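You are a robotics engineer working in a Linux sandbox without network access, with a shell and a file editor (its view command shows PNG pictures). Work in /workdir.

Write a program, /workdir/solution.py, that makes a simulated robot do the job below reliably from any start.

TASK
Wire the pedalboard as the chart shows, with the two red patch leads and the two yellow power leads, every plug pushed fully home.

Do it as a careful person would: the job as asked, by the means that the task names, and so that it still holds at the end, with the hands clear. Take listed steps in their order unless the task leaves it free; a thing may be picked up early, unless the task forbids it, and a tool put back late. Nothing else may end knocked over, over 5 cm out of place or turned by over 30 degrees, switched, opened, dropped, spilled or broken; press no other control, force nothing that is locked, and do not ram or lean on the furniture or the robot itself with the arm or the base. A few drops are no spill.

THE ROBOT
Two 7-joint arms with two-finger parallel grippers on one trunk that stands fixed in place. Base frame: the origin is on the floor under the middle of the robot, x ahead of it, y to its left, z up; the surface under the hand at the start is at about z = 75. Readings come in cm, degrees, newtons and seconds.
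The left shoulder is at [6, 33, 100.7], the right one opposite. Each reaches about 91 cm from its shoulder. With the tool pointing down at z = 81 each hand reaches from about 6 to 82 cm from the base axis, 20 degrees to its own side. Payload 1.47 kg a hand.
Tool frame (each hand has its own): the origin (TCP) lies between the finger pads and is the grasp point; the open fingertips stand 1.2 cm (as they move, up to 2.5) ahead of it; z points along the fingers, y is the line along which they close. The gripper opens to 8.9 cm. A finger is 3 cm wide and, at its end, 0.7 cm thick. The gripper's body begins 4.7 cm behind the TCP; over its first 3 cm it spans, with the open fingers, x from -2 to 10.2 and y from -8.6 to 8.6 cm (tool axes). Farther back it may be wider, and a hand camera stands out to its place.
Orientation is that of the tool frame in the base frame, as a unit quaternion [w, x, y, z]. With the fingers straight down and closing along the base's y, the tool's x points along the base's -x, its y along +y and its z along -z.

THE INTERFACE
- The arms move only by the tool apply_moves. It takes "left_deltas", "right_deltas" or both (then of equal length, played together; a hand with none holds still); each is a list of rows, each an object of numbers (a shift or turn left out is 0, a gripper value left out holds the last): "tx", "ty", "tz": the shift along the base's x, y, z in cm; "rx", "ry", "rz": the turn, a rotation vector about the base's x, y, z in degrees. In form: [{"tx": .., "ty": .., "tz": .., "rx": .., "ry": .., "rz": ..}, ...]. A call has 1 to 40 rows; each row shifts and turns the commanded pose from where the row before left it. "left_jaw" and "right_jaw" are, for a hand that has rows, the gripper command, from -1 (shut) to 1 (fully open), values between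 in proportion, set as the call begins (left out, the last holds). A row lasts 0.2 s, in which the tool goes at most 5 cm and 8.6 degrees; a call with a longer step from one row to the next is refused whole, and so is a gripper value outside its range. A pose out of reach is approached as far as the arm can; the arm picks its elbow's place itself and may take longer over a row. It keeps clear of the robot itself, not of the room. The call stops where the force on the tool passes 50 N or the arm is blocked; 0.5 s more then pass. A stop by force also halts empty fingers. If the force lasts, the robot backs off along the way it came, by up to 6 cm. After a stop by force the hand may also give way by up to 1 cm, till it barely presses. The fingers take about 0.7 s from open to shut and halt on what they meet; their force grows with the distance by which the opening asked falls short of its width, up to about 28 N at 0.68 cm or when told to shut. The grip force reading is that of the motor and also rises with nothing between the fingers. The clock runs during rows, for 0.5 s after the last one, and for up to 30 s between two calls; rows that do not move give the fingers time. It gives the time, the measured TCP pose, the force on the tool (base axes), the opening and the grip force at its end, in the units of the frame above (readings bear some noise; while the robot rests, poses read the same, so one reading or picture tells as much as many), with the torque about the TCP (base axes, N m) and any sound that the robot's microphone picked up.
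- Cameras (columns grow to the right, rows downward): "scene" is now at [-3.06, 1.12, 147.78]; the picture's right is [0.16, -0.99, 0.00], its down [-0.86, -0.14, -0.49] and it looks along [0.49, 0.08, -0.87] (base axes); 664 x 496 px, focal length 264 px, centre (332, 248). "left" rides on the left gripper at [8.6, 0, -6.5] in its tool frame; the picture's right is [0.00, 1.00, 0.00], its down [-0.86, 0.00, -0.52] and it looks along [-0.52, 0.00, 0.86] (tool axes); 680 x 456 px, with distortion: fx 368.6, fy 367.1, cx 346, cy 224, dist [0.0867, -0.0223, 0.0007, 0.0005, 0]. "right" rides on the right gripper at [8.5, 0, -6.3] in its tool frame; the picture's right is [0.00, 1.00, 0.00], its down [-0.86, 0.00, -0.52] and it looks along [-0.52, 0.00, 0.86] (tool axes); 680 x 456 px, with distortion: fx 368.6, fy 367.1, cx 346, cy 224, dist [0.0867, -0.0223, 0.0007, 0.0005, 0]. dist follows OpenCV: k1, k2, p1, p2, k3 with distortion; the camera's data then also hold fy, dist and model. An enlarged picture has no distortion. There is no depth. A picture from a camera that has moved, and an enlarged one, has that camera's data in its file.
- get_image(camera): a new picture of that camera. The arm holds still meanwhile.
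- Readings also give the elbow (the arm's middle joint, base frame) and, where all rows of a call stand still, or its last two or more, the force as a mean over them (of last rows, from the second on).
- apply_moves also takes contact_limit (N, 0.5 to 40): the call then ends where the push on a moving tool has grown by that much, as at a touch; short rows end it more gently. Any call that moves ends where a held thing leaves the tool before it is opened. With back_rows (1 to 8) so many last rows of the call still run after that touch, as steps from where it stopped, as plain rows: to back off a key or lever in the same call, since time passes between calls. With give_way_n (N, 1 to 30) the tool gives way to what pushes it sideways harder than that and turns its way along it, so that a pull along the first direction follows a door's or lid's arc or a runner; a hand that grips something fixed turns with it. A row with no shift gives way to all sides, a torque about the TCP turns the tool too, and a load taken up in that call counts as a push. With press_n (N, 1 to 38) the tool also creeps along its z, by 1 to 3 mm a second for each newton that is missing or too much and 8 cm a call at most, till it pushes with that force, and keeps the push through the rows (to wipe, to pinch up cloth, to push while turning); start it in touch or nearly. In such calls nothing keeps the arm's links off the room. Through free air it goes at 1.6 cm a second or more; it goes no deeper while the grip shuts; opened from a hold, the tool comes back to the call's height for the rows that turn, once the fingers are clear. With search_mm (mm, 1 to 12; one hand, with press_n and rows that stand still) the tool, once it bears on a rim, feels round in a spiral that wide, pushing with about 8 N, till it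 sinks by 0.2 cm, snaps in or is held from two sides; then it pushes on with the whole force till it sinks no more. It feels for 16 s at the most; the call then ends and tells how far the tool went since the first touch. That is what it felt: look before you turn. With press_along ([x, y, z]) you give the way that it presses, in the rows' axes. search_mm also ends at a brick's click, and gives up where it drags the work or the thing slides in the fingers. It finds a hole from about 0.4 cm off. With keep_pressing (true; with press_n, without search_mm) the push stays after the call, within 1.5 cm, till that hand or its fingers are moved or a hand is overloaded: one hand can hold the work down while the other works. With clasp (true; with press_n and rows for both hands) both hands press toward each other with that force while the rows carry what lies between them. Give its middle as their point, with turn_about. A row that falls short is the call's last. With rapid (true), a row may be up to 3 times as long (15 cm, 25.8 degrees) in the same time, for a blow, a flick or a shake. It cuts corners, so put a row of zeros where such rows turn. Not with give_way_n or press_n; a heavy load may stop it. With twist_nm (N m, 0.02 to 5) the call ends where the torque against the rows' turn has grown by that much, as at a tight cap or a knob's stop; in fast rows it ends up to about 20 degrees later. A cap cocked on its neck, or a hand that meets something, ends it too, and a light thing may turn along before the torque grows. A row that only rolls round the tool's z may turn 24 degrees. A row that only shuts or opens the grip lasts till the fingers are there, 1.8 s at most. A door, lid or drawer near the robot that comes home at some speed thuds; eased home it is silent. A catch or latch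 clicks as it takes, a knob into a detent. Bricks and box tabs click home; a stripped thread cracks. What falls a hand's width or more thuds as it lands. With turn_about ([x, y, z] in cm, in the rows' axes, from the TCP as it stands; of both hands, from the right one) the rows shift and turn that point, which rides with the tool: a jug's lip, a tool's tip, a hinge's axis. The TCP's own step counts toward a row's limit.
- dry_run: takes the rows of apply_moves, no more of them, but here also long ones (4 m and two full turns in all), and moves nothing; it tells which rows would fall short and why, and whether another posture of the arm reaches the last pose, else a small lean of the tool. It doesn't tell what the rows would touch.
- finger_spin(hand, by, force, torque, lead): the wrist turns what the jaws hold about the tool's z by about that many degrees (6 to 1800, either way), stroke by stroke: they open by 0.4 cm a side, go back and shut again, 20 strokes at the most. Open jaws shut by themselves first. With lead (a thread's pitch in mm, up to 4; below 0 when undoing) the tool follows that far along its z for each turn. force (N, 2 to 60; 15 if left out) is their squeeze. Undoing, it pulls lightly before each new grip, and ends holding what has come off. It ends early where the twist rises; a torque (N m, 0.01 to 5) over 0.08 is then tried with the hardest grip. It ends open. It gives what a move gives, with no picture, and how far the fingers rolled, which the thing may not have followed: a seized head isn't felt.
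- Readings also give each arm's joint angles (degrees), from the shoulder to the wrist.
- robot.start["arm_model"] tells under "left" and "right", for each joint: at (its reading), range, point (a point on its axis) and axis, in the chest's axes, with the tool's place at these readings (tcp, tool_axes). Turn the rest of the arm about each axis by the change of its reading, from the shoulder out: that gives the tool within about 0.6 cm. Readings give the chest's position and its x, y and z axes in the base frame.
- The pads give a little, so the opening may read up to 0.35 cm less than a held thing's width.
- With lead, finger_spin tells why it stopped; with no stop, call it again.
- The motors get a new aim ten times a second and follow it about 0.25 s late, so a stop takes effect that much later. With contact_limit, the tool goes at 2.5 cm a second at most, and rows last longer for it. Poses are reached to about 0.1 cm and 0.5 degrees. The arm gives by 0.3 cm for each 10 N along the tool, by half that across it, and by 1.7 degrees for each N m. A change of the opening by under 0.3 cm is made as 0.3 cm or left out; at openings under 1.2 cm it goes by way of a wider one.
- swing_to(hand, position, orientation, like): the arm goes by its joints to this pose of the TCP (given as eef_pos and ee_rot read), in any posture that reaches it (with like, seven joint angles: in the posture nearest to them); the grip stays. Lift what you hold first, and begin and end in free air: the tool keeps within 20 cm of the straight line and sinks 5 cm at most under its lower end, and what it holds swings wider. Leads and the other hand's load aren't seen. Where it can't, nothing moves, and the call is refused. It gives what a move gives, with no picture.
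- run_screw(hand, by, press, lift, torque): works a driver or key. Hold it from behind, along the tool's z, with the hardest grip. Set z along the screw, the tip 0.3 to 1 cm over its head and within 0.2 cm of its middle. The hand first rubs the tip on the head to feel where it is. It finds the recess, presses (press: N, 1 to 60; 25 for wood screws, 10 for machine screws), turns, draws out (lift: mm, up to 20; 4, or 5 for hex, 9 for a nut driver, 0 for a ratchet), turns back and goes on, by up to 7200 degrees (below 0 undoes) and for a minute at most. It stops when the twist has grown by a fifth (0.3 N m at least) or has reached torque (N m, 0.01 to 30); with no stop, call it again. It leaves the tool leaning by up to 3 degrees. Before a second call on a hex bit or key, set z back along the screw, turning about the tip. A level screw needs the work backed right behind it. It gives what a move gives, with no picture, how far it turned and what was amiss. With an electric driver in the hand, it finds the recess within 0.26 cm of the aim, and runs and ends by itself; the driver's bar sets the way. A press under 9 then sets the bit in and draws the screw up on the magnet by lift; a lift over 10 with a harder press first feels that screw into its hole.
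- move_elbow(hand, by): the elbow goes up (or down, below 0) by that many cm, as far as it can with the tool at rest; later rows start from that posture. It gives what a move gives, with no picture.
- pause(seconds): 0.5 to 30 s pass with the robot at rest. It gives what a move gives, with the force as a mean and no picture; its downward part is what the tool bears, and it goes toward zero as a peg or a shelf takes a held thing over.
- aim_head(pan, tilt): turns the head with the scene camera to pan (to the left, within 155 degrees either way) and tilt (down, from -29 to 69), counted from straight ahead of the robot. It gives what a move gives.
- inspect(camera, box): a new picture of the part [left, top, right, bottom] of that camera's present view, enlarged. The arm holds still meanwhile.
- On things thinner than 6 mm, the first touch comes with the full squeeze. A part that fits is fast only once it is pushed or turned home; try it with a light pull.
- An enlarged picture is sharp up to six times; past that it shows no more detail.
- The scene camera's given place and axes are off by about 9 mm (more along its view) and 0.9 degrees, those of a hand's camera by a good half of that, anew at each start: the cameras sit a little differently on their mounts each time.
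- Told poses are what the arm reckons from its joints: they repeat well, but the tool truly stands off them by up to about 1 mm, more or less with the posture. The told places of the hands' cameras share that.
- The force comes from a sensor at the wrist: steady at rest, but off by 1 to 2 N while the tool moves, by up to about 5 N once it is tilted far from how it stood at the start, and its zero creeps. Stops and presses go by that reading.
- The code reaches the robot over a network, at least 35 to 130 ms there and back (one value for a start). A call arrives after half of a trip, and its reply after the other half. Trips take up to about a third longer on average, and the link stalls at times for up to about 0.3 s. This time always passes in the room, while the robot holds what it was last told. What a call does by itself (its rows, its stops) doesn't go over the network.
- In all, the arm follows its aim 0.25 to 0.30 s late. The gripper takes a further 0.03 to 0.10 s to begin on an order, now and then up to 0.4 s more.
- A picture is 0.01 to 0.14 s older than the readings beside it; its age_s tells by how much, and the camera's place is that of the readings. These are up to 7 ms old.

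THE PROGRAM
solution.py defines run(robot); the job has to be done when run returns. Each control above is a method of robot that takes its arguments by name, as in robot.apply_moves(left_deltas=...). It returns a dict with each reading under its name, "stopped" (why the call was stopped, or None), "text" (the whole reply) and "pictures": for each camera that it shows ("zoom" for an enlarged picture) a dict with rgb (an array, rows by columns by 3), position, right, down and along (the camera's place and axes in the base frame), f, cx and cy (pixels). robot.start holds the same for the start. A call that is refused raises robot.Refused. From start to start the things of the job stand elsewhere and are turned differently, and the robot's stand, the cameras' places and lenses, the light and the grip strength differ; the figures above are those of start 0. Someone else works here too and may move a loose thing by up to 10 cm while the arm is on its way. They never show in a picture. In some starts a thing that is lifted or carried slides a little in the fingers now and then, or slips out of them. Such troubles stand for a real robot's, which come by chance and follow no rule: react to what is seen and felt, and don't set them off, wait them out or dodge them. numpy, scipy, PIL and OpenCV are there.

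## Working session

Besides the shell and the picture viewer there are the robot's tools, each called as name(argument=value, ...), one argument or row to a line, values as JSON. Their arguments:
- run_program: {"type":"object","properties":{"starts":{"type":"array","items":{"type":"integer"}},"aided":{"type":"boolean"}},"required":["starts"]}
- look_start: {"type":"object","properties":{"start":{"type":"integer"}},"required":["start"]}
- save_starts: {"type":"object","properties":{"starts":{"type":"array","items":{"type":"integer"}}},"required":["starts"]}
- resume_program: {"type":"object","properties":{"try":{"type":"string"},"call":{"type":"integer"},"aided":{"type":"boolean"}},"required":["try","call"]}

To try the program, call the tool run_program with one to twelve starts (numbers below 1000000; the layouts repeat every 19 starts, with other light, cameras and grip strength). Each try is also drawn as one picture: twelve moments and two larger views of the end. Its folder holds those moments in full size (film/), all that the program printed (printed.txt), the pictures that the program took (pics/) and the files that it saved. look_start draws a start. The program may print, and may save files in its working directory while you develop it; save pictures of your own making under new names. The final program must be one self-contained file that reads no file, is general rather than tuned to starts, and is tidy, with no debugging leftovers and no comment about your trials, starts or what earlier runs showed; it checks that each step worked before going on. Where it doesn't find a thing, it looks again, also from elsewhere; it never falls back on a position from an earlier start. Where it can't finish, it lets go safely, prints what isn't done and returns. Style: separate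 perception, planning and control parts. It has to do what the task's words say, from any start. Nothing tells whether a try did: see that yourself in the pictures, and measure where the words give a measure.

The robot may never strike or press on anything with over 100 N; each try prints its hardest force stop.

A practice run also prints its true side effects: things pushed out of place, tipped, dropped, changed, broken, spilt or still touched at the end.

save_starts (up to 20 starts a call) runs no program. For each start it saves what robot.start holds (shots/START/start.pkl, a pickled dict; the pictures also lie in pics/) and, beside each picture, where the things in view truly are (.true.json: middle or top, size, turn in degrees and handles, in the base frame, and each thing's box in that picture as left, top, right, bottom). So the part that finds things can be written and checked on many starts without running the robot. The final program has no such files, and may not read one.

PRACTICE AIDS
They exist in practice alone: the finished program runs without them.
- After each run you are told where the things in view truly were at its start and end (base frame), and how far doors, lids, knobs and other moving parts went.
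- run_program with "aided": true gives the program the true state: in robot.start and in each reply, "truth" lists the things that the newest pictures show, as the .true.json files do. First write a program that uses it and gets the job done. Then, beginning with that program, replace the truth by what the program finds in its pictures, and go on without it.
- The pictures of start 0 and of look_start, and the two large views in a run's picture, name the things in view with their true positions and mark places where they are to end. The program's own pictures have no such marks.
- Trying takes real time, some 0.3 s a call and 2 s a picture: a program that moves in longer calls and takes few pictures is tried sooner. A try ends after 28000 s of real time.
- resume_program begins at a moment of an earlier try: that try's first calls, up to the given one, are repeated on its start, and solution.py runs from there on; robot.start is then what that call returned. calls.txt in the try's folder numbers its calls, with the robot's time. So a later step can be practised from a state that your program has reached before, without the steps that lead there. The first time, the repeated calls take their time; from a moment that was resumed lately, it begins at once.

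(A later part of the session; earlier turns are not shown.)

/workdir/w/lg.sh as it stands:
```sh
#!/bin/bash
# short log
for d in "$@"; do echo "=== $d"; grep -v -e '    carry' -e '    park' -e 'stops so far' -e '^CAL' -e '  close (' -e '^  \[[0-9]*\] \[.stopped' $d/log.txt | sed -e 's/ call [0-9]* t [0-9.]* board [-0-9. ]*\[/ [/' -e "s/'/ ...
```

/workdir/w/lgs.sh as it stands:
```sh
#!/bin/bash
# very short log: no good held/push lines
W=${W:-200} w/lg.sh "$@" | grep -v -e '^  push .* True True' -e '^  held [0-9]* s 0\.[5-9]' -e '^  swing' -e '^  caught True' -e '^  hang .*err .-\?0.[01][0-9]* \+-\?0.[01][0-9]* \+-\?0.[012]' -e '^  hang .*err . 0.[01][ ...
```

run_program(
  starts=[230,249,192,154,228,233],
  aided=true,
)

```text
start 230: the program ran to its end; ended at 1357 s after 724 calls; force stops 0; side effects: none; picture: runs/039_start230/film.png
truly, at the start (base frame, cm): red patch lead middle [41.2, 9.7, 75.4]; jack plug middle [42.3, 0.1, 75.7], turned 169.0 degrees; jack plug middle [36.4, 1.3, 75.7], turned 169.0 degrees; red patch lead middle [42.3, -23.0, 75.4]; jack plug middle [36.8, -15.0, 75.7], turned 16.0 degrees; jack plug middle [42.6, -13.4, 75.7], turned 16.0 degrees; yellow power lead middle [27.5, 1.1, 75.2]; power plug middle [28.6, -10.3, 75.5], turned 177.0 degrees; power plug middle [22.6, -10.0, 75.5], turned 177.0 degrees; yellow power lead middle [26.9, -12.3, 75.3]; power plug middle [23.4, -0.8, 75.5], turned -2.0 degrees; power plug middle [29.4, -1.0, 75.5], turned -2.0 degrees; pedalboard middle [53.7, -2.6, 79.7], turned -89.0 degrees; purple key switch middle [40.7, -47.8, 76.5], turned -180.0 degrees; orange key switch middle [49.1, -47.8, 76.5], turned -90.0 degrees; switch rack middle [44.9, -50.0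, 75.5], turned -90.0 degrees
truly, at the end (base frame, cm): red patch lead middle [38.1, 8.9, 79.5]; jack plug middle [47.2, 11.8, 80.4], turned -87.0 degrees; jack plug middle [47.3, 7.0, 80.4], turned -87.0 degrees; red patch lead middle [39.8, -2.2, 78.8]; jack plug middle [48.1, -5.3, 80.4], turned -88.0 degrees; jack plug middle [47.7, -0.6, 80.4], turned -86.0 degrees; yellow power lead middle [39.9, -11.4, 77.9]; power plug middle [46.9, 3.2, 80.4], turned -86.0 degrees; power plug middle [48.4, -25.3, 80.4], turned -88.0 degrees; yellow power lead middle [40.3, -15.5, 77.0]; power plug middle [47.6, -9.2, 80.4], turned -87.0 degrees; power plug middle [48.1, -21.6, 80.4], turned 95.0 degrees; purple key switch middle [40.7, -47.8, 76.5], turned -180.0 degrees; blue key switch middle [44.9, -52.2, 76.5], turned 0.0 degrees; switch rack middle [44.9, -50.0, 75.5], turned -90.0 degrees; orange key switch middle [49.1, -47.8, 76.5], turned -90.0 degrees

start 249: the program ran to its end; ended at 913 s after 448 calls; force stops 0; side effects: none; picture: runs/039_start249/film.png
truly, at the start (base frame, cm): red patch lead middle [41.2, 9.7, 75.4]; jack plug middle [42.3, 0.1, 75.7], turned 169.0 degrees; jack plug middle [36.4, 1.3, 75.7], turned 169.0 degrees; red patch lead middle [42.3, -23.0, 75.4]; jack plug middle [36.8, -15.0, 75.7], turned 16.0 degrees; jack plug middle [42.6, -13.4, 75.7], turned 16.0 degrees; yellow power lead middle [27.5, 1.1, 75.2]; power plug middle [28.6, -10.3, 75.5], turned 177.0 degrees; power plug middle [22.6, -10.0, 75.5], turned 177.0 degrees; yellow power lead middle [26.9, -12.3, 75.3]; power plug middle [23.4, -0.8, 75.5], turned -2.0 degrees; power plug middle [29.4, -1.0, 75.5], turned -2.0 degrees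; pedalboard middle [53.7, -2.6, 79.7], turned -89.0 degrees; purple key switch middle [40.7, -47.8, 76.5], turned -180.0 degrees; orange key switch middle [49.1, -47.8, 76.5], turned -90.0 degrees; wiring chart middle [75.8, 2.8, 88.3], turned -98.0 degrees
truly, at the end (base frame, cm): red patch lead middle [37.6, 9.4, 79.5]; jack plug middle [46.7, 12.0, 80.4], turned -89.0 degrees; jack plug middle [46.7, 7.2, 80.4], turned -89.0 degrees; red patch lead middle [38.9, -1.7, 78.9]; jack plug middle [47.1, -5.2, 80.4], turned -89.0 degrees; jack plug middle [47.0, -0.4, 80.4], turned -88.0 degrees; yellow power lead middle [38.9, -11.2, 77.9]; power plug middle [46.2, 3.4, 80.4], turned -89.0 degrees; power plug middle [46.8, -25.2, 80.4], turned -89.0 degrees; yellow power lead middle [31.4, -20.3, 75.3]; power plug middle [30.3, -8.1, 75.5], turned -10.0 degrees; power plug middle [31.5, -10.1, 75.5], turned 10.0 degrees; purple key switch middle [40.7, -47.8, 76.5], turned -180.0 degrees; blue key switch middle [44.9, -52.2, 76.5], turned 0.0 degrees; switch rack middle [44.9, -50.0, 75.5], turned -90.0 degrees; orange key switch middle [49.1, -47.8, 76.5], turned -90.0 degrees
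Not done: no lead joins delay DC and supply 12V

start 192: the program ran to its end; ended at 894 s after 401 calls; force stops 0; side effects: none; picture: runs/039_start192/film.png
truly, at the start (base frame, cm): red patch lead middle [41.2, 9.7, 75.4]; jack plug middle [42.3, 0.1, 75.7], turned 169.0 degrees; jack plug middle [36.4, 1.3, 75.7], turned 169.0 degrees; red patch lead middle [42.3, -23.0, 75.4]; jack plug middle [36.8, -15.0, 75.7], turned 16.0 degrees; jack plug middle [42.6, -13.4, 75.7], turned 16.0 degrees; yellow power lead middle [27.5, 1.1, 75.2]; power plug middle [28.6, -10.3, 75.5], turned 177.0 degrees; power plug middle [22.6, -10.0, 75.5], turned 177.0 degrees; yellow power lead middle [26.9, -12.3, 75.3]; power plug middle [23.4, -0.8, 75.5], turned -2.0 degrees; power plug middle [29.4, -1.0, 75.5], turned -2.0 degrees; pedalboard middle [53.7, -2.6, 79.7], turned -89.0 degrees
truly, at the end (base frame, cm): red patch lead middle [37.6, 9.4, 79.5]; jack plug middle [46.7, 12.0, 80.4], turned -89.0 degrees; jack plug middle [46.8, 7.2, 80.4], turned -89.0 degrees; red patch lead middle [38.9, -1.5, 79.2]; jack plug middle [47.0, -5.1, 80.4], turned -89.0 degrees; jack plug middle [47.0, -0.4, 80.4], turned -88.0 degrees; yellow power lead middle [38.8, -10.6, 77.6]; power plug middle [46.2, 3.4, 80.4], turned -89.0 degrees; power plug middle [46.8, -25.2, 80.4], turned -89.0 degrees; yellow power lead middle [36.6, -14.9, 76.9]; power plug middle [46.4, -9.0, 80.4], turned -89.0 degrees; power plug middle [46.7, -21.4, 80.4], turned -89.0 degrees; purple key switch middle [40.7, -47.8, 76.5], turned -180.0 degrees; blue key switch middle [44.9, -52.2, 76.5], turned 0.0 degrees; switch rack middle [44.9, -50.0, 75.5], turned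 -90.0 degrees; orange key switch middle [49.1, -47.8, 76.5], turned -90.0 degrees

start 154: the program ran to its end; ended at 840 s after 388 calls; force stops 0; side effects: none; picture: runs/039_start154/film.png
truly, at the start (base frame, cm): red patch lead middle [41.2, 9.7, 75.4]; jack plug middle [42.3, 0.1, 75.7], turned 169.0 degrees; jack plug middle [36.4, 1.3, 75.7], turned 169.0 degrees; red patch lead middle [42.3, -23.0, 75.4]; jack plug middle [36.8, -15.0, 75.7], turned 16.0 degrees; jack plug middle [42.6, -13.4, 75.7], turned 16.0 degrees; yellow power lead middle [27.5, 1.1, 75.2]; power plug middle [28.6, -10.3, 75.5], turned 177.0 degrees; power plug middle [22.6, -10.0, 75.5], turned 177.0 degrees; yellow power lead middle [26.9, -12.3, 75.3]; power plug middle [23.4, -0.8, 75.5], turned -2.0 degrees; power plug middle [29.4, -1.0, 75.5], turned -2.0 degrees; pedalboard middle [53.7, -2.6, 79.7], turned -89.0 degrees; purple key switch middle [40.7, -47.8, 76.5], turned -180.0 degrees; orange key switch middle [49.1, -47.8, 76.5], turned -90.0 degrees; switch rack middle [44.9, -50.0, 75.5], turned -90.0 degrees
truly, at the end (base frame, cm): red patch lead middle [37.6, 9.3, 79.5]; jack plug middle [46.6, 12.0, 80.4], turned -89.0 degrees; jack plug middle [46.8, 7.2, 80.4], turned -89.0 degrees; red patch lead middle [38.9, -1.7, 78.7]; jack plug middle [47.0, -5.2, 80.4], turned -89.0 degrees; jack plug middle [47.0, -0.4, 80.4], turned -88.0 degrees; yellow power lead middle [38.9, -11.1, 77.8]; power plug middle [46.2, 3.4, 80.4], turned -89.0 degrees; power plug middle [46.8, -25.2, 80.4], turned -89.0 degrees; yellow power lead middle [36.7, -17.3, 77.1]; power plug middle [46.4, -9.0, 80.4], turned -89.0 degrees; power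 plug middle [46.6, -21.4, 80.4], turned -88.0 degrees; purple key switch middle [40.7, -47.8, 76.5], turned -180.0 degrees; blue key switch middle [44.9, -52.2, 76.5], turned 0.0 degrees; switch rack middle [44.9, -50.0, 75.5], turned -90.0 degrees; orange key switch middle [49.1, -47.8, 76.5], turned -90.0 degrees

start 228: the program ran to its end; ended at 828 s after 389 calls; force stops 0; side effects: none; picture: runs/039_start228/film.png
truly, at the start (base frame, cm): red patch lead middle [37.6, 11.5, 75.4]; jack plug middle [41.1, 2.5, 75.7], turned -177.0 degrees; jack plug middle [35.1, 2.1, 75.7], turned -177.0 degrees; red patch lead middle [36.2, -21.4, 75.4]; jack plug middle [35.4, -11.8, 75.7], turned -13.0 degrees; jack plug middle [41.3, -13.1, 75.7], turned -13.0 degrees; yellow power lead middle [26.6, 23.4, 75.2]; power plug middle [31.1, 12.5, 75.5], turned -172.0 degrees; power plug middle [25.2, 11.7, 75.5], turned -172.0 degrees; yellow power lead middle [27.3, -14.0, 75.2]; power plug middle [23.8, -2.7, 75.5], turned 3.0 degrees; power plug middle [29.8, -2.4, 75.5], turned 3.0 degrees; pedalboard middle [52.0, -8.0, 79.7], turned -86.0 degrees; purple key switch middle [40.7, -47.8, 76.5], turned -180.0 degrees; orange key switch middle [49.1, -47.8, 76.5], turned -90.0 degrees; wiring chart middle [74.3, -5.1, 88.3], turned -82.0 degrees
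truly, at the end (base frame, cm): red patch lead middle [35.4, 3.3, 79.6]; jack plug middle [44.4, 6.4, 80.4], turned -86.0 degrees; jack plug middle [44.7, 1.6, 80.4], turned -86.0 degrees; red patch lead middle [36.2, -8.9, 79.5]; jack plug middle [45.2, -6.0, 80.4], turned -86.0 degrees; jack plug middle [45.5, -10.8, 80.4], turned -86.0 degrees; yellow power lead middle [37.5, -17.1, 77.5]; power plug middle [44.2, -2.3, 80.4], turned -86.0 degrees; power plug middle [46.0, -30.8, 80.4], turned -87.0 degrees; yellow power lead middle [35.5, -20.2, 76.8]; power plug middle [45.0, -14.6, 80.4], turned -86.0 degrees; power plug middle [45.8, -27.0, 80.4], turned -86.0 degrees; purple key switch middle [40.7, -47.8, 76.5], turned -180.0 degrees; blue key switch middle [44.9, -52.2, 76.5], turned 0.0 degrees; switch rack middle [44.9, -50.0, 75.5], turned -90.0 degrees; orange key switch middle [49.1, -47.8, 76.5], turned -90.0 degrees

start 233: the program ran to its end; ended at 854 s after 389 calls; force stops 0; side effects: none; picture: runs/039_start233/film.png
truly, at the start (base frame, cm): red patch lead middle [36.3, 13.3, 75.4]; jack plug middle [40.6, 4.7, 75.7], turned -172.0 degrees; jack plug middle [34.7, 3.8, 75.7], turned -172.0 degrees; red patch lead middle [35.9, -26.3, 75.5]; jack plug middle [36.8, -16.7, 75.7], turned -23.0 degrees; jack plug middle [42.2, -19.0, 75.7], turned -23.0 degrees; yellow power lead middle [25.6, 13.4, 75.2]; power plug middle [29.4, 2.2, 75.5], turned -176.0 degrees; power plug middle [23.4, 1.8, 75.5], turned -176.0 degrees; yellow power lead middle [32.0, -22.4, 75.2]; power plug middle [24.8, -13.1, 75.5], turned 22.0 degrees; power plug middle [30.2, -10.6, 75.5], turned 23.0 degrees; purple key switch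 middle [40.7, -52.8, 76.5], turned -180.0 degrees; orange key switch middle [49.1, -52.8, 76.5], turned -90.0 degrees; switch rack middle [44.9, -55.0, 75.5], turned -90.0 degrees; blue key switch middle [44.9, -57.2, 76.5], turned 0.0 degrees
truly, at the end (base frame, cm): red patch lead middle [38.1, 3.2, 79.1]; jack plug middle [46.3, 1.7, 80.4], turned -91.0 degrees; jack plug middle [46.4, 6.5, 80.4], turned -90.0 degrees; red patch lead middle [38.2, -7.0, 78.8]; jack plug middle [46.2, -10.7, 80.4], turned -91.0 degrees; jack plug middle [46.2, -5.9, 80.4], turned -90.0 degrees; yellow power lead middle [37.8, -16.5, 78.0]; power plug middle [45.6, -2.1, 80.4], turned -91.0 degrees; power plug middle [45.2, -30.7, 80.4], turned -91.0 degrees; yellow power lead middle [35.4, -19.3, 76.9]; power plug middle [45.4, -14.5, 80.4], turned -91.0 degrees; power plug middle [45.2, -26.9, 80.4], turned -91.0 degrees; purple key switch middle [40.7, -52.8, 76.5], turned -180.0 degrees; blue key switch middle [44.9, -57.2, 76.5], turned 0.0 degrees; switch rack middle [44.9, -55.0, 75.5], turned -90.0 degrees; orange key switch middle [49.1, -52.8, 76.5], turned -90.0 degrees
```

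```bash
cd /workdir && W=170 w/lgs.sh runs/039_start249 runs/039_start230
```

```text
=== runs/039_start249
SURVEY 1 [r:(10.4,-14.5,106)-(4.6,-12.9,106), r:(10.6,6.7,-104)-(4.7,5.4,-104), y:(24.2,1.5,88)-(18.2,1.2,88), y:(19.1,-6.1,-96)-(25.1,-5.6,-96)]
  TROUBLE 41 stopped in row 10 (left hand): TOUCH
SURVEY 2 [r:(10.4,-14.5,106)-(4.6,-12.9,106), r:(10.6,6.7,-104)-(4.7,5.4,-104), y:(24.2,1.5,88)-(18.2,1.2,88), y:(25.0,-5.6,-96)-(19.1,-6.1,-96)]
STEP r (10.6,6.7,-104) left -102/2.8 -> chorus IN  @(12.0,29.0)  c0.4
SURVEY 3 [r:chorus IN-(12.6,22.3,72), r:(4.6,-12.9,106)-(10.4,-14.5,106), y:(24.2,1.5,88)-(18.2,1.2,88), y:(25.0,-5.6,-95)-(19.1,-6.1,-96)]
STEP r (12.6,22.3,72) left 73/2.8 -> fuzz OUT    c0.7
SURVEY 4 [R1 r:(4.6,-12.9,106)-(10.4,-14.5,106), y:(24.2,1.5,88)-(18.2,1.2,88), y:(25.1,-5.6,-95)-(19.1,-6.1,-96)]
STEP r (10.4,-14.5,106) right 107/2.8 -> delay IN  @(12.0,-21.4)  c3.7
SURVEY 5 [R1 r:delay IN-(12.3,-14.8,-71), y:(24.4,2.5,88)-(22.8,1.3,96), y:(23.5,-5.1,-104)-(25.4,-5.3,-96)]
STEP r (12.3,-14.8,-71) right -70/2.8 -> chorus OUT    c1.2
SURVEY 6 [R1 R2 y:(24.5,2.3,89)-(22.8,1.3,98), y:(23.5,-5.0,-106)-(25.4,-5.3,-95)]
STEP y pinch(20.8,-6.2) left -71/1.4 -> TOW (15.7,-9.3)    c24.5
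SURVEY 7 [R1 R2 y:(24.9,-5.4,-102)-(22.5,-4.9,-111), y:(23.8,0.8,89)-(21.9,-0.7,101)]
STEP y pinch(19.6,-8.1) left -67/1.4 -> TOW (15.4,-12.5)    c24.0
  TROUBLE 236 stopped in row 14 (left hand): TOUCH
SURVEY 8 [R1 R2 y:(24.3,1.2,86)-(22.6,0.1,94), y:(25.4,-5.3,-98)-(23.4,-4.7,-114)]
STEP y pinch(20.6,-9.4) left -77/1.4 -> TOW (15.0,-15.2)    c29.2
SURVEY 9 [R1 R2 y:(23.3,-6.5,-95)-(21.4,-6.3,-109), y:(22.8,-0.9,94)-(21.1,-1.9,95)]
STEP y pinch(18.3,-11.2) left -68/1.4 -> TOW (11.5,-15.4)    c31.2
  TROUBLE 268 stopped in row 14 (left hand): TOUCH
SURVEY 10 [R1 R2 y:(23.8,-6.3,-101)-(22.0,-6.1,-112), y:(22.8,-0.3,88)-(21.5,-1.7,89)]
STEP y pinch(19.0,-13.1) left -76/1.4 -> TOW (13.5,-18.9)    c33.6
SURVEY 11 [R1 R2 y:(20.8,-6.0,94)-(19.2,-7.2,101), y:(19.8,-8.3,-84)-(17.5,-8.1,-90)]
STEP y pinch(16.7,-1.9) left -100/1.4 -> TOW (14.7,-1.5)    c30.3
SURVEY 12 [R1 R2 y:(20.1,-5.9,90)-(18.6,-7.0,94), y:(19.2,-8.4,-87)-(16.2,-7.5,-102)]
STEP y (16.2,-7.5,-102) left -100/1.8 -> chorus DC+supply 9V HANG w-193 @(18.8,7.2)  c28.0
  TROUBLE 316 stopped in row 11 (left hand): TOUCH
SURVEY 13 [R1 R2 y:(18.6,-5.7,88)-(16.8,-7.0,97), y:(15.3,-7.5,-92)-(17.4,-8.5,-80)]
STEP y pinch(14.9,-3.3) left -90/1.4 -> TOW (13.2,-2.3)    c34.6
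SURVEY 14 [R1 R2 y:(16.8,-7.0,98)-(19.6,-5.7,89), y:(17.4,-8.5,-81)-(13.4,-6.5,-92)]
STEP y (13.4,-6.5,-92) left -90/2.4 -> chorus DC+supply 9V HANG w-192 @(18.8,7.2)  c26.2
  TROUBLE 364 fake A
  REHANG left [0.96, 0.96]
  TROUBLE 376 fake B
  REHANG right [0.96, 0.96]
  hang 5 [0.87 0.29 1.02] err [ 0.21  0.07 -0.19] ax [ 0.16 -0.47] true [ 0.84 -0.3   1.36] 29 0.5s
  hang 6 [0.86 0.28 0.95] err [ 0.2   0.06 -0.26] ax [ 0.16 -0.47] true [ 0.84 -0.3   1.36] 29 0.5s
SURVEY 15 [R1 R2 Y2, y:(16.7,-6.9,96)-(18.4,-5.9,80)]
STEP y pinch(15.4,-13.1) left -72/1.4 -> TOW (13.7,-14.1)    c21.4
SURVEY 16 [R1 R2 Y2, y:(17.6,-6.0,81)-(16.1,-8.0,102)]
END real 1814 s
=== runs/039_start230
SURVEY 1 [r:(10.4,-14.5,106)-(4.6,-12.9,106), r:(10.6,6.7,-104)-(4.7,5.4,-104), y:(24.1,1.4,88)-(18.1,1.1,89), y:(19.0,-6.1,-96)-(24.9,-5.7,-96)]
  TROUBLE 42 stopped in row 10 (left hand): TOUCH
SURVEY 2 [r:(10.4,-14.5,106)-(4.6,-12.9,106), r:(10.6,6.7,-103)-(4.7,5.4,-103), y:(24.1,1.4,88)-(18.1,1.1,89), y:(19.0,-6.1,-96)-(24.9,-5.7,-96)]
STEP r (10.6,6.7,-103) left -102/2.8 -> chorus IN  @(12.0,29.0)  c0.4
SURVEY 3 [r:chorus IN-(12.4,22.5,71), r:(4.6,-12.9,106)-(10.4,-14.5,106), y:(24.1,1.4,88)-(18.1,1.1,89), y:(19.0,-6.1,-96)-(25.0,-5.7,-96)]
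STEP r (12.4,22.5,71) left 73/2.8 -> fuzz OUT    c0.7
SURVEY 4 [R1 r:(4.6,-12.9,106)-(10.4,-14.5,106), y:(24.1,1.4,88)-(18.1,1.1,89), y:(19.0,-6.1,-96)-(24.9,-5.7,-96)]
STEP r (10.4,-14.5,106) right 107/2.8 -> delay IN  @(12.0,-21.4)  c3.8
SURVEY 5 [R1 r:delay IN-(12.3,-14.9,-72), y:(24.1,1.4,88)-(18.2,1.1,87), y:(24.9,-5.7,-96)-(20.8,-5.5,-117)]
STEP r (12.3,-14.9,-72) right -71/2.8 -> chorus OUT    c1.2
SURVEY 6 [R1 R2 y:(24.1,1.4,88)-(18.2,1.1,88), y:(20.8,-5.5,-117)-(24.9,-5.7,-96)]
STEP y (20.8,-5.5,-117) left -115/2.4 -> chorus DC+supply 9V HANG w-201 @(18.8,7.3)  c14.8
  TROUBLE 240 fake A
  REHANG left [0.96, 0.99]
  TROUBLE 252 fake B
  REHANG right [0.96, 0.99]
  hang 5 [1.28 0.27 0.67] err [ 0.2  -0.14 -0.02] ax [ 0.11 -0.38] true [1.2  0.   0.78] 23 0.4s
  hang 6 [0.77 0.09 0.63] err [ 0.11 -0.2  -0.07] ax [ 0.13 -0.36] true [ 0.8  -0.1   0.78] 23 0.4s
SURVEY 7 [R1 R2 Y2, y:(24.6,1.0,87)-(19.7,1.0,94)]
STEP y (19.7,1.0,94) right 95/2.4 -> delay DC+supply 12V HANG w189 @(19.0,-0.7)  c0.0
  [318] [heard: thud, stopped in row 8 (right hand): the held thing left the tool
  TROUBLE 318 stopped in row 8 (right hand): the held thing left the tool
  PUTDOWN [right] [0.0]
SURVEY 8 [R1 R2 Y2, y:(24.6,1.3,97)-(20.1,2.9,109)]
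STEP y (20.1,2.9,109) right 110/2.4 -> delay DC+supply 12V HANG w193 @(19.0,-0.7)  c0.2
  [351] [heard: thud]
  TROUBLE 352 fake C
  REHANG left [0.96, 0.0]
  TROUBLE 367 a hand has lost its hold
  REHANG left [0.96, 0.27]
  TROUBLE 368 stopped in row 18 (right hand): TOUCH
  REHANG left [0.96, 0.27]
  TROUBLE 369 stopped in row 2 (left hand): TOUCH
  REHANG left [0.96, 0.27]
  hang 13 [ 0.7   2.34 -2.23] err [ 0.   -0.14  0.12] ax [-0.09  0.47] true [ 0.6   3.   -2.22] 29 0.4s
  [394] [the left tool went since the first touch: [0.13, -0.04, -0.23]]
  push delay DC False False n 23 peak 23.8 end(u,v,h) [-1.84 -0.03 -0.8 ]
  STICKS False
  held 8 s 0.13 dtip [-0.3  -0.16] pitch 17.2 off [0. 0.] w 0.96 truth-prior [ 0.09  0.14 -0.02] tilt 120 yaw -8
  push delay DC False False n 9 peak 0.1 end(u,v,h) [-1.52  0.05 -0.06]
  STICKS False
  held 9 s 0.20 dtip [-0.27  0.29] pitch 27.9 off [0. 0.] w 0.96 truth-prior [-0.1   0.09  0.  ] tilt 120 yaw -8
  push delay DC False False n 10 peak 3.2 end(u,v,h) [-1.63 -0.13  0.07]
  STICKS False
  TROUBLE 450 the plug doesnt go into delay DC
  held 10 s 0.37 dtip [ 0.34 -0.5 ] pitch -22.7 off [0. 0.] w 0.96 truth-prior [-0.27  0.04  0.19] tilt 90 yaw -1
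  push supply 12V False False n 10 peak 2.9 end(u,v,h) [-1.67 -0.08  0.09]
  STICKS False
  push supply 12V False False n 10 peak 2.4 end(u,v,h) [-1.68 -0.08  0.02]
  STICKS False
  push supply 12V False False n 10 peak 2.4 end(u,v,h) [-1.72 -0.08 -0.03]
  STICKS False
  TROUBLE 506 the plug doesnt go into supply 12V
  held 13 s 0.15 dtip [-0.08  0.15] pitch 20.8 off [0. 0.] w 0.96 truth-prior [-0.1   0.15  0.19] tilt 120 yaw -8
  push delay DC False False n 9 peak 0.2 end(u,v,h) [-1.51 -0.12 -0.06]
  STICKS False
  held 14 s 0.20 dtip [-0.18  1.14] pitch 27.0 off [0. 0.] w 0.96 truth-prior [-0.07  0.15  1.06] tilt 120 yaw -8
  push delay DC False False n 9 peak 0.1 end(u,v,h) [-1.5  -0.08 -0.02]
  STICKS False
  held 15 s 0.24 dtip [-0.13  1.26] pitch 33.0 off [0. 0.] w 0.96 truth-prior [-0.27  0.12  0.99] tilt 120 yaw -8
  push delay DC False False n 10 peak 3.1 end(u,v,h) [-1.61  0.    0.07]
  STICKS False
  TROUBLE 563 the plug doesnt go into delay DC
  push supply 12V False False n 10 peak 2.1 end(u,v,h) [-1.69 -0.08  0.1 ]
  STICKS False
  push supply 12V False False n 9 peak 0.4 end(u,v,h) [-1.51  0.07  0.01]
  STICKS False
  push supply 12V False False n 10 peak 1.9 end(u,v,h) [-1.73 -0.06  0.02]
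  STICKS False
  TROUBLE 619 the plug doesnt go into supply 12V
  PUTDOWN [right, left] [0.96, 0.96]
SURVEY 9 [R1 R2 Y2, y:(23.1,1.9,102)-(15.0,-21.1,-2)]
STEP y (15.0,-21.1,-2) right 0/2.4 -> delay DC+supply 12V HANG w36 @(19.0,0.0)  c0.2
  TROUBLE 648 stopped in row 3 (right hand): TOUCH
  PUTDOWN [right] [0.96]
SURVEY 10 [R1 R2 Y2, y:(23.7,1.0,87)-(16.1,-22.6,3)]
STEP y (16.1,-22.6,3) right 6/2.4 -> delay DC+supply 12V HANG w52 @(19.0,0.0)  c0.5
  held 19 s 0.37 dtip [ 0.49 -0.27] pitch -19.2 off [16. 14.] w 0.96 truth-prior [-0.08  0.02 -0.1 ] tilt 86 yaw 2
SURVEY 11 [R1 R2 Y2, Y1]
END real 2049 s
```

```bash
cd /workdir && sed -n '/SURVEY 8/,/SURVEY 10/p' runs/039_start230/log.txt | cut -c1-330; W=170 w/lgs.sh runs/039_start192 runs/039_start154 runs/039_start228 runs/039_start233 | grep -v -e '^SURVEY [12] '
```

```text
SURVEY 8 call 326 t 666.1 board 47.59 -2.81 1.46 ['r:fuzz OUT-chorus IN', 'r:chorus OUT-delay IN', 'y:chorus DC-supply 9V', 'y:(24.6,1.3,97)-(20.1,2.9,109)'] {'fuzz OUT': -0.1, 'chorus IN': -0.02, 'chorus DC': -0.14, 'chorus OUT': -0.02, 'delay IN': -0.1, 'supply 9V': 0.02}
STEP y (20.1,2.9,109) right 110/2.4 -> delay DC+supply 12V HANG w193 @(19.0,-0.7)  c0.2
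  close (20.2,2.8,106)
  hang 8 [-0.29 -0.14 -0.17] err [ 0.08 -0.15 -0.05] ax [ 0.06 -0.01] true [-0.3   0.   -0.12] 4 0.4s
  hang 9 [-0.31 -0.17 -0.16] err [ 0.05 -0.17 -0.04] ax [0.06 0.  ] true [-0.3   0.   -0.12] 4 0.4s
  caught True 0.96 [-5.5, 6.6, 29.1, 151.5, 96.4, 82.7, 22.2] [1.2, -35.0, 7.4, 101.5, 40.6, 103.8, 110.7]
  [351] ['heard: thud']
  TROUBLE 352 fake C
  REHANG left [0.96, 0.0]
  hang 10 [0.32 0.83 1.5 ] err [ 0.15 -0.15  0.05] ax [0.03 0.47] true [0.2  1.5  1.58] 28 0.4s
  hang 11 [0.31 0.83 1.48] err [ 0.15 -0.15  0.03] ax [0.03 0.48] true [0.2  1.5  1.58] 28 0.4s
  caught True 0.96 [13.3, 14.9, 9.0, 147.9, 98.7, 95.6, 16.8] [-18.5, -36.9, 15.4, 100.0, 48.4, 111.5, 104.3]
  TROUBLE 367 a hand has lost its hold
  REHANG left [0.96, 0.27]
  [368] ["stopped in row 18 (right hand): the force on the tool changed by as much as was asked; the commanded pose now lies on the row's line, as far along as the tool got"]
  TROUBLE 368 stopped in row 18 (right hand): the force on the tool changed by as much as was asked; the commanded pose now lies on the row's line, as far along as the tool got
  REHANG left [0.96, 0.27]
  [369] ["stopped in row 2 (left hand): the force on the tool changed by as much as was asked; the commanded pose now lies on the row's line, as far along as the tool got"]
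  TROUBLE 369 stopped in row 2 (left hand): the force on the tool changed by as much as was asked; the commanded pose now lies on the row's line, as far along as the tool got
  REHANG left [0.96, 0.27]
  hang 12 [ 0.72  2.28 -2.23] err [ 0.01 -0.1   0.12] ax [-0.09  0.47] true [ 0.6   2.9  -2.22] 29 0.4s
  hang 13 [ 0.7   2.34 -2.23] err [ 0.   -0.14  0.12] ax [-0.09  0.47] true [ 0.6   3.   -2.22] 29 0.4s
  caught True 0.96 [15.2, 23.3, 9.0, 144.2, 99.7, 94.4, 12.1] [-17.8, -36.8, 15.3, 100.3, 48.1, 111.2, 104.4]
  held 7 s 0.43 dtip [-0.14  1.19] pitch 16.4 off [16. 17.] w 0.96 truth-prior [0.04 0.11 0.24] tilt 118 yaw -8
  [394] ['the left tool went since the first touch: [0.13, -0.04, -0.23]']
  push delay DC False False n 23 peak 23.8 end(u,v,h) [-1.84 -0.03 -0.8 ] | 0.31:6/3 0.32:7/3 0.32:11/3 0.34:11/1 0.35:14/2 0.47:9/8 0.47:13/6 0.47:16/4 0.49:16/2 0.49:20/3 0.49:21/3 0.52:24/2 0.76:20/3 0.85:23/1 1.06:21/2 1.07:23/1 1.26:21/3 1.85:14/7 1.84:6/6
  STICKS False
  held 8 s 0.13 dtip [-0.3  -0.16] pitch 17.2 off [0. 0.] w 0.96 truth-prior [ 0.09  0.14 -0.02] tilt 120 yaw -8
  push delay DC False False n 9 peak 0.1 end(u,v,h) [-1.52  0.05 -0.06] | 
  STICKS False
  held 9 s 0.20 dtip [-0.27  0.29] pitch 27.9 off [0. 0.] w 0.96 truth-prior [-0.1   0.09  0.  ] tilt 120 yaw -8
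  push delay DC False False n 10 peak 3.2 end(u,v,h) [-1.63 -0.13  0.07] | 1.62:3/1 1.63:3/1
  STICKS False
  TROUBLE 450 the plug doesn't go into delay DC
  held 10 s 0.37 dtip [ 0.34 -0.5 ] pitch -22.7 off [0. 0.] w 0.96 truth-prior [-0.27  0.04  0.19] tilt 90 yaw -1
  push supply 12V False False n 10 peak 2.9 end(u,v,h) [-1.67 -0.08  0.09] | 1.66:3/2
  STICKS False
  held 11 s 0.55 dtip [-0.01  0.06] pitch -17.6 off [0. 0.] w 0.96 truth-prior [-0.18  0.    0.05] tilt 95 yaw 1
  push supply 12V False False n 10 peak 2.4 end(u,v,h) [-1.68 -0.08  0.02] | 1.68:2/2
  STICKS False
  held 12 s 0.54 dtip [0.01 0.06] pitch -17.3 off [0. 0.] w 0.96 truth-prior [-0.2   0.06  0.05] tilt 90 yaw -0
  push supply 12V False False n 10 peak 2.4 end(u,v,h) [-1.72 -0.08 -0.03] | 1.71:2/2
  STICKS False
  TROUBLE 506 the plug doesn't go into supply 12V
  held 13 s 0.15 dtip [-0.08  0.15] pitch 20.8 off [0. 0.] w 0.96 truth-prior [-0.1   0.15  0.19] tilt 120 yaw -8
  push delay DC False False n 9 peak 0.2 end(u,v,h) [-1.51 -0.12 -0.06] | 
  STICKS False
  held 14 s 0.20 dtip [-0.18  1.14] pitch 27.0 off [0. 0.] w 0.96 truth-prior [-0.07  0.15  1.06] tilt 120 yaw -8
  push delay DC False False n 9 peak 0.1 end(u,v,h) [-1.5  -0.08 -0.02] | 
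  STICKS False
  held 15 s 0.24 dtip [-0.13  1.26] pitch 33.0 off [0. 0.] w 0.96 truth-prior [-0.27  0.12  0.99] tilt 120 yaw -8
  push delay DC False False n 10 peak 3.1 end(u,v,h) [-1.61  0.    0.07] | 1.61:3/1
  STICKS False
  TROUBLE 563 the plug doesn't go into delay DC
  held 16 s 0.55 dtip [0.02 0.08] pitch -14.9 off [0. 0.] w 0.96 truth-prior [-0.22  0.07  0.04] tilt 92 yaw -0
  push supply 12V False False n 10 peak 2.1 end(u,v,h) [-1.69 -0.08  0.1 ] | 1.72:2/2
  STICKS False
  held 17 s 0.58 dtip [-0.03 -0.01] pitch -15.4 off [0. 0.] w 0.96 truth-prior [-0.21 -0.01  0.01] tilt 89 yaw -1
  push supply 12V False False n 9 peak 0.4 end(u,v,h) [-1.51  0.07  0.01] | 
  STICKS False
  held 18 s 0.56 dtip [ 0.   -0.01] pitch -15.8 off [0. 0.] w 0.96 truth-prior [-0.16 -0.02  0.  ] tilt 89 yaw -1
  push supply 12V False False n 10 peak 1.9 end(u,v,h) [-1.73 -0.06  0.02] | 
  STICKS False
  TROUBLE 619 the plug doesn't go into supply 12V
  PUTDOWN ['right', 'left'] [0.96, 0.96]
    park right [-10.98, -43.0, 122.89] [22.3, -49.9, -32.7, 129.9, -24.7, 94.7, -72.4]
  swing left
    park left [-10.81, 40.19, 124.23] [15.1, -46.4, -29.5, 130.4, -21.0, 92.3, -77.2]
    park right [-10.98, -43.01, 122.98] [22.2, -49.8, -32.6, 129.9, -24.7, 94.7, -72.3]
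    park left [-10.81, 40.19, 124.23] [15.1, -46.4, -29.5, 130.4, -21.0, 92.3, -77.2]
SURVEY 9 call 639 t 1157.5 board 48.55 -2.95 3.18 ['r:fuzz OUT-chorus IN', 'r:chorus OUT-delay IN', 'y:chorus DC-supply 9V', 'y:(23.1,1.9,102)-(15.0,-21.1,-2)'] {'fuzz OUT': -0.02, 'chorus IN': 0.06, 'chorus DC': -0.14, 'chorus OUT': 0.06, 'delay IN': -0.1, 'supply 9V': 0.02}
STEP y (15.0,-21.1,-2) right 0/2.4 -> delay DC+supply 12V HANG w36 @(19.0,0.0)  c0.2
  close (16.4,-20.4,-13)
  [648] ["stopped in row 3 (right hand): the force on the tool changed by as much as was asked; the commanded pose now lies on the row's line, as far along as the tool got"]
  TROUBLE 648 stopped in row 3 (right hand): the force on the tool changed by as much as was asked; the commanded pose now lies on the row's line, as far along as the tool got
  PUTDOWN ['right'] [0.96]
    park right [-10.99, -43.62, 122.71] [23.6, -50.5, -33.4, 129.8, -25.2, 95.1, -71.4]
    park right [-10.99, -43.62, 122.71] [23.6, -50.5, -33.4, 129.8, -25.2, 95.1, -71.4]
    park left [-10.81, 40.19, 124.23] [15.1, -46.4, -29.4, 130.4, -21.0, 92.3, -77.2]
SURVEY 10 call 657 t 1199.9 board 48.55 -2.95 3.18 ['r:fuzz OUT-chorus IN', 'r:chorus OUT-delay IN', 'y:chorus DC-supply 9V', 'y:(23.7,1.0,87)-(16.1,-22.6,3)'] {'fuzz OUT': -0.02, 'chorus IN': 0.06, 'chorus DC': -0.06, 'chorus OUT': 0.06, 'delay IN': -0.02, 'supply 9V': 0.02}
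=== runs/039_start192
  TROUBLE 41 stopped in row 11 (left hand): TOUCH
STEP r (10.6,6.6,-103) left -102/2.8 -> chorus IN  @(12.0,29.0)  c0.4
SURVEY 3 [r:chorus IN-(12.4,22.6,73), r:(10.4,-14.5,106)-(4.6,-12.9,106), y:(24.2,1.4,89)-(18.2,1.1,88), y:(19.1,-6.1,-95)-(25.0,-5.6,-96)]
STEP r (12.4,22.6,73) left 74/2.8 -> fuzz OUT    c0.7
SURVEY 4 [R1 r:(10.4,-14.5,106)-(4.6,-12.9,106), y:(24.2,1.4,89)-(18.2,1.1,88), y:(19.1,-6.1,-95)-(25.0,-5.6,-96)]
STEP r (10.4,-14.5,106) right 108/2.8 -> delay IN  @(12.0,-21.4)  c3.9
SURVEY 5 [R1 r:delay IN-(12.2,-15.0,-71), y:(24.2,1.4,89)-(18.2,1.1,88), y:(19.0,-6.1,-97)-(25.0,-5.6,-96)]
STEP r (12.2,-15.0,-71) right -69/2.8 -> chorus OUT    c1.2
SURVEY 6 [R1 R2 y:(24.2,1.4,89)-(18.2,1.1,88), y:(19.1,-6.1,-96)-(25.0,-5.6,-96)]
STEP y (19.1,-6.1,-96) left -94/2.1 AHEAD6.0 -> chorus DC+supply 9V HANG w-182 @(18.8,7.3)  c19.0
  TROUBLE 225 stopped in row 5 (left hand): the held thing left the tool
  PUTDOWN [left] [0.0]
SURVEY 7 [R1 R2 y:(24.2,1.4,88)-(21.2,0.3,122), y:(19.6,-6.9,-92)-(25.0,-5.6,-96)]
STEP y (21.2,0.3,122) right 123/1.8 -> delay DC+supply 12V HANG w213 @(19.0,-0.7)  c24.2
  hang 1 [-0.11 -0.39 -0.03] err [ 0.17 -0.11 -0.  ] ax [ 0.07 -0.02] true [-0.21 -0.3  -0.03] 4 0.4s
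  hang 2 [-0.1  -0.39 -0.03] err [ 0.17 -0.12 -0.  ] ax [ 0.06 -0.03] true [-0.21 -0.3  -0.03] 4 0.4s
  TROUBLE 256 fake A
  REHANG right [0.95, 1.01]
  TROUBLE 268 fake B
  REHANG left [0.95, 1.01]
SURVEY 8 [R1 R2 Y1, y:(19.6,-6.9,-92)-(25.0,-5.6,-96)]
STEP y (25.0,-5.6,-96) right -95/2.4 -> chorus DC+supply 9V HANG w174 @(19.0,-0.7)  c3.3
  hang 7 [ 1.36 -0.37 -0.13] err [ 0.11 -0.07 -0.  ] ax [-0.06  0.  ] true [ 1.19 -0.3  -0.13] 4 0.4s
  [344] [heard: thud]
  TROUBLE 345 fake C
  REHANG left [0.95, 0.0]
SURVEY 9 [R1 R2 Y2, Y1]
END real 1167 s
=== runs/039_start154
  TROUBLE 41 stopped in row 11 (left hand): TOUCH
STEP r (10.6,6.7,-104) left -103/2.8 -> chorus IN  @(12.0,29.0)  c0.4
SURVEY 3 [r:chorus IN-(12.1,22.6,71), r:(4.6,-12.9,106)-(10.4,-14.5,107), y:(24.2,1.4,89)-(18.2,1.1,89), y:(19.0,-6.1,-95)-(25.0,-5.7,-95)]
STEP r (12.1,22.6,71) left 72/2.8 -> fuzz OUT    c0.7
SURVEY 4 [R1 r:(4.6,-12.9,106)-(10.4,-14.5,107), y:(24.2,1.4,88)-(18.2,1.1,89), y:(19.0,-6.1,-95)-(25.0,-5.6,-96)]
STEP r (10.4,-14.5,107) right 108/2.8 -> delay IN  @(12.0,-21.4)  c3.8
SURVEY 5 [R1 r:delay IN-(12.1,-14.9,-72), y:(24.2,1.4,89)-(18.2,1.1,88), y:(25.0,-5.6,-95)-(20.3,-5.7,-112)]
STEP r (12.1,-14.9,-72) right -71/2.8 -> chorus OUT    c1.2
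SURVEY 6 [R1 R2 y:(24.2,1.4,88)-(18.2,1.1,88), y:(20.3,-5.7,-112)-(25.0,-5.6,-95)]
STEP y (20.3,-5.7,-112) left -111/2.1 -> chorus DC+supply 9V HANG w-199 @(18.8,7.1)  c15.5
  TROUBLE 240 fake A
  REHANG left [1.01, 0.97]
  hang 3 [ 0.77  0.69 -0.37] err [ 0.05 -0.03  0.  ] ax [0.23 0.16] true [ 0.97  0.9  -0.33] 16 0.4s
  TROUBLE 252 fake B
  REHANG right [1.01, 0.97]
SURVEY 7 [R1 R2 Y2, y:(19.1,3.7,67)-(12.8,1.8,71)]
STEP y (19.1,3.7,67) left 68/2.4 -> delay DC+supply 12V HANG w-183 @(18.8,7.1)  c0.0
  [331] [heard: thud]
  TROUBLE 332 fake C
  REHANG right [0.0, 0.97]
SURVEY 8 [R1 R2 Y2, Y1]
END real 1193 s
=== runs/039_start228
  TROUBLE 42 stopped in row 10 (right hand): TOUCH
STEP r (11.4,-5.0,75) right 78/2.8 -> chorus OUT  @(12.0,-16.6)  c1.0
SURVEY 3 [r:chorus OUT-(12.2,-10.1,-72), r:(10.2,13.5,-92)-(4.1,13.5,-92), y:(15.7,5.8,91)-(21.8,5.9,91), y:(19.5,22.4,-88)-(13.5,22.8,-89)]
STEP r (12.2,-10.1,-72) right -68/2.8 -> delay IN    c0.7
SURVEY 4 [R2 r:(10.2,13.5,-91)-(4.1,13.5,-92), y:(15.7,5.8,91)-(21.8,5.9,92), y:(19.5,22.4,-88)-(13.5,22.9,-89)]
STEP y (15.7,5.8,91) right 94/2.4 -> delay DC+supply 12V HANG w179 @(18.7,5.5)  c3.0
  TROUBLE 158 fake A
  REHANG right [0.97, 1.01]
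  TROUBLE 170 fake B
  REHANG left [0.97, 1.01]
SURVEY 5 [R2 r:(10.2,13.6,-91)-(4.1,13.5,-92), Y1, y:(19.5,22.4,-88)-(13.5,22.8,-89)]
STEP y (13.5,22.8,-89) left -85/2.4 -> chorus DC+supply 9V HANG w-178 @(18.1,13.5)  c3.0
  [249] [heard: thud]
  TROUBLE 250 fake C
  REHANG right [0.0, 0.97]
SURVEY 6 [R2 r:(10.3,13.6,-92)-(4.1,13.5,-92), Y2, Y1]
STEP r (10.3,13.6,-92) left -89/2.8 -> chorus IN  @(12.0,29.0)  c0.4
SURVEY 7 [r:chorus IN-(12.2,22.5,71), R2 Y2, Y1]
STEP r (12.2,22.5,71) right 75/2.8 -> fuzz OUT    c0.6
SURVEY 8 [R1 R2 Y2, Y1]
END real 1044 s
=== runs/039_start233
  TROUBLE 43 stopped in row 11 (left hand): TOUCH
STEP r (12.6,14.3,-83) left -84/2.8 -> fuzz OUT  @(12.0,33.8)  c2.9
SURVEY 3 [r:fuzz OUT-(12.2,27.6,72), r:(10.8,-10.7,70)-(5.3,-13.0,69), y:(21.4,-6.2,114)-(16.0,-3.6,116), y:(23.5,10.9,-86)-(17.6,11.5,-88)]
STEP r (12.2,27.6,72) left 71/2.8 -> chorus IN    c1.2
SURVEY 4 [R1 r:(10.8,-10.7,70)-(5.4,-13.0,68), y:(21.5,-6.2,114)-(16.0,-3.6,115), y:(23.5,10.9,-86)-(17.6,11.4,-88)]
STEP r (10.8,-10.7,70)^ right 69/2.8 -> delay IN  @(12.0,-21.4)  c15.8
SURVEY 5 [R1 r:delay IN-(12.5,-14.9,-72), y:(21.4,-6.2,114)-(16.1,-3.5,115), y:(23.5,10.9,-86)-(17.6,11.4,-87)]
STEP r (12.5,-14.9,-72)^ right -73/2.8 -> chorus OUT    c3.4
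SURVEY 6 [R1 R2 y:(16.5,-3.9,122)-(21.4,-6.2,114), y:(23.5,10.9,-86)-(17.6,11.4,-87)]
STEP y (16.5,-3.9,122) right 121/2.4 -> delay DC+supply 12V HANG w193 @(19.1,4.1)  c0.0
  TROUBLE 239 fake A
  REHANG right [0.96, 1.01]
  TROUBLE 252 fake B
  REHANG left [0.96, 1.01]
  hang 6 [-0.46  0.42  0.99] err [ 0.1  -0.   -0.06] ax [0.26 0.44] true [-0.27  0.9   1.2 ] 31 0.4s
SURVEY 7 [R1 R2 Y1, y:(23.5,10.9,-86)-(17.6,11.5,-88)]
STEP y (17.6,11.5,-88) left -88/2.4 -> chorus DC+supply 9V HANG w-182 @(19.2,12.1)  c0.0
  [331] [heard: thud]
  TROUBLE 332 fake C
  REHANG right [0.0, 0.96]
  hang 11 [-1.76  0.12  1.03] err [-0.04  0.    0.07] ax [ 0.32 -0.38] true [-1.37 -0.3   1.1 ] 29 0.4s
SURVEY 8 [R1 R2 Y2, Y1]
END real 1038 s
```

```bash
cd /workdir && cat src/a_geometry.py | sed -n 1,231p
```

```text
"""Wire a pedalboard as its chart shows, with two red patch leads and two yellow power leads.

The file has four parts: geometry, perception (pictures to facts), planning (facts to the next
step) and control (steps to motions). Lengths are in cm, angles in degrees, forces in newtons.
"""
import itertools
from contextlib import suppress
from dataclasses import astuple, dataclass, replace
from functools import cached_property

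import cv2
import numpy as np
from scipy import ndimage, optimize
from scipy.spatial.transform import Rotation

# ======================================================================================
# Geometry: the parts of the job, frames and cameras
# ======================================================================================

UP = np.array([0.0, 0.0, 1.0])
HANDS = ("left", "right")
SIDE = {"left": 1, "right": -1}
OTHER = {"left": "right", "right": "left"}
TABLE_Z = 75.0


@dataclass(frozen=True)
class Kind:
    """A kind of lead: the sizes of its plugs, its cable and the socket that takes it."""
    colour: str
    shaft: float
    shaft_radius: float
    barrel: float
    radius: float
    boot: float
    boot_radius: float
    boot_end: float
    cable: float
    cable_radius: float
    rings: tuple


JACK = Kind("red", 3.0, 0.3175, 3.0, 0.7, 1.2, 0.56, 0.29, 23.7, 0.22, (0.36, 0.78))
POWER = Kind("yellow", 1.0, 0.275, 2.4, 0.5, 1.2, 0.4, 0.23, 37.6, 0.17, (0.33, 0.44, 0.62))
KINDS = (JACK, POWER)

# Sockets from left to right: place along the board's front (left is positive) and kind.
SOCKETS = {
    "fuzz IN": (22.4, JACK), "fuzz OUT": (14.8, JACK),
    "chorus IN": (10.0, JACK), "chorus DC": (6.2, POWER), "chorus OUT": (2.4, JACK),
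    "delay IN": (-2.4, JACK), "delay DC": (-6.2, POWER), "delay OUT": (-10.0, JACK),
    "supply 18V": (-14.8, POWER), "supply 12V": (-18.6, POWER), "supply 9V": (-22.4, POWER),
}
SOCKET_HEIGHT = 5.4
PEDAL_PITCH = 12.4
PEDAL_HEIGHT = 8.0
KNOB_HEIGHT = 9.4
BOARD_HALF_LENGTH = 25.4
BOARD_DEPTH = 12.2

# A hand's camera in the tool's frame: its place, and its picture's right, down and along.
CAMERA = np.array([8.6, 0.0, -6.5])
CAMERA_AXES = np.array([[0.0, 1.0, 0.0], [-0.855, 0.0, -0.519], [-0.519, 0.0, 0.855]])
FINGER_REACH = 2.52       # from the TCP to the tips of nearly shut fingers
FINGER_HALF_WIDTH = 1.5
FINGER_THICKNESS = 0.7
GRIP_SETBACK = 1.8        # from the front of a plug's barrel to the middle of the pads


def unit(vector):
    return vector / np.maximum(np.linalg.norm(vector, axis=-1, keepdims=True), 1e-9)


def heading(yaw, pitch=0.0):
    """Unit vector with that compass angle and that rise."""
    yaw, pitch = np.radians(np.broadcast_arrays(yaw, pitch))
    return np.stack([np.cos(yaw) * np.cos(pitch), np.sin(yaw) * np.cos(pitch), np.sin(pitch)], -1)


def yaw_of(vector):
    return np.degrees(np.arctan2(vector[..., 1], vector[..., 0]))


def wrap(angle):
    return (angle + 180.0) % 360.0 - 180.0


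def gap(a, b):
    """Level distance between points."""
    return np.linalg.norm(a[..., :2] - b[..., :2], axis=-1)


@dataclass(frozen=True)
class Board:
    """The board's frame: u runs out of its front, v to the left, h up from the table."""
    x: float
    y: float
    table: float
    yaw: float

    @property
    def inward(self):
        return heading(self.yaw)

    def at(self, u, v, h=0.0):
        u, v, h = (np.asarray(c, float)[..., None] for c in (u, v, h))
        origin = np.array([self.x, self.y, self.table])
        return origin - u * self.inward + v * heading(self.yaw + 90) + h * UP

    def local(self, points):
        axes = np.array([-self.inward, heading(self.yaw + 90), UP])
        return (points - np.array([self.x, self.y, self.table])) @ axes.T

    def socket(self, name):
        return self.at(0.0, SOCKETS[name][0], SOCKET_HEIGHT)

    def moved_from(self, other):
        return max(gap(self.at(0, v), other.at(0, v)) for v in (-22.0, 22.0))


@dataclass(frozen=True, eq=False)
class Plug:
    """A plug: `neck` is on its axis where boot and barrel meet; `axis` points to the tip."""
    kind: Kind
    neck: np.ndarray
    axis: np.ndarray
    socket: str = None

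    def at(self, along):
        return self.neck + np.asarray(along, float)[..., None] * self.axis

    @property
    def tip(self):
        return self.at(self.kind.barrel + self.kind.shaft)

    @property
    def tail(self):
        return self.at(-self.kind.boot)


@dataclass(eq=False)
class Lead:
    """A lead: its plugs as far as seen, and its cable from the first of them on."""
    kind: Kind
    plugs: list
    cable: np.ndarray

    @property
    def sockets(self):
        return [plug.socket for plug in self.plugs if plug.socket]

    def cable_from(self, plug):
        return self.cable if plug is self.plugs[0] else self.cable[::-1]


@dataclass(frozen=True, eq=False)
class Pose:
    """A tool pose, fingers down: the hand's camera stands out along `yaw`, raised by `tilt`.

    The yaw counts whole turns, as the wrist does.
    """
    position: np.ndarray
    yaw: float
    tilt: float = 0.0
    lean: float = 0.0

    @property
    def axes(self):
        turn = Rotation.from_euler("ZXY", [self.yaw, self.lean, -self.tilt], degrees=True)
        return turn.as_matrix() @ np.diag([1.0, -1.0, -1.0])

    def shifted(self, shift):
        return replace(self, position=self.position + shift)

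    def at_height(self, z):
        return self.shifted(UP * (z - self.position[2]))

    def place(self, plug):
        """A plug given in the tool's frame, in the base frame."""
        return Plug(plug.kind, self.position + self.axes @ plug.neck, self.axes @ plug.axis)


class View:
    """A picture with its camera; `mount` is the camera's shift and turn from its told pose."""

    def __init__(self, picture, mount=np.zeros(6)):
        self.picture = picture
        self.rgb = picture["rgb"]
        axes = np.array([picture["right"], picture["down"], picture["along"]], float).T
        self.position = np.array(picture["position"], float) + axes @ mount[:3]
        self.axes = axes @ Rotation.from_rotvec(mount[3:], degrees=True).as_matrix()
        self.focal = np.array([picture["f"], picture.get("fy", picture["f"])], float)
        self.centre = np.array([picture["cx"], picture["cy"]], float)
        self.distortion = picture.get("dist", (0.0,) * 5)
        self.size = np.array(self.rgb.shape[1::-1])

    def project(self, points):
        local = (points - self.position) @ self.axes
        depth = np.maximum(local[..., 2], 1e-3)
        x, y = np.clip(local[..., 0] / depth, -1.8, 1.8), np.clip(local[..., 1] / depth, -1.8, 1.8)
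        k1, k2, p1, p2, k3 = self.distortion
        r = x * x + y * y
        gain = 1 + r * (k1 + r * (k2 + r * k3))
        bent = [x * gain + 2 * p1 * x * y + p2 * (r + 2 * x * x),
                y * gain + 2 * p2 * x * y + p1 * (r + 2 * y * y)]
        return np.stack(bent, -1) * self.focal + self.centre

    def margin(self, points):
        """How far inside the picture the points fall, in pixels."""
        pixels = self.project(points)
        return np.minimum(pixels, self.size - 1 - pixels).min(-1)

    def sample(self, points):
        """The colours seen at a two-dimensional grid of points."""
        pixels = self.project(points).astype(np.float32)
        colours = cv2.remap(self.rgb.astype(np.float32), pixels[..., 0], pixels[..., 1],
                            cv2.INTER_CUBIC, borderMode=cv2.BORDER_REPLICATE)
        return np.clip(colours, 0, 255)

    def box(self, points):
        """The part of the picture that holds the points."""
        pixels = self.project(np.reshape(points, (-1, 3)))
        low = np.clip(pixels.min(0), 0, self.size - 20)
        return [int(c) for c in np.r_[low, np.clip(pixels.max(0), low + 20, self.size)]]

    def onto(self, points, z):
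        """Where the lines of sight through the points meet the level plane at z."""
        rays = points - self.position
        return self.position + rays * ((z - self.position[2]) / rays[..., 2:])
```

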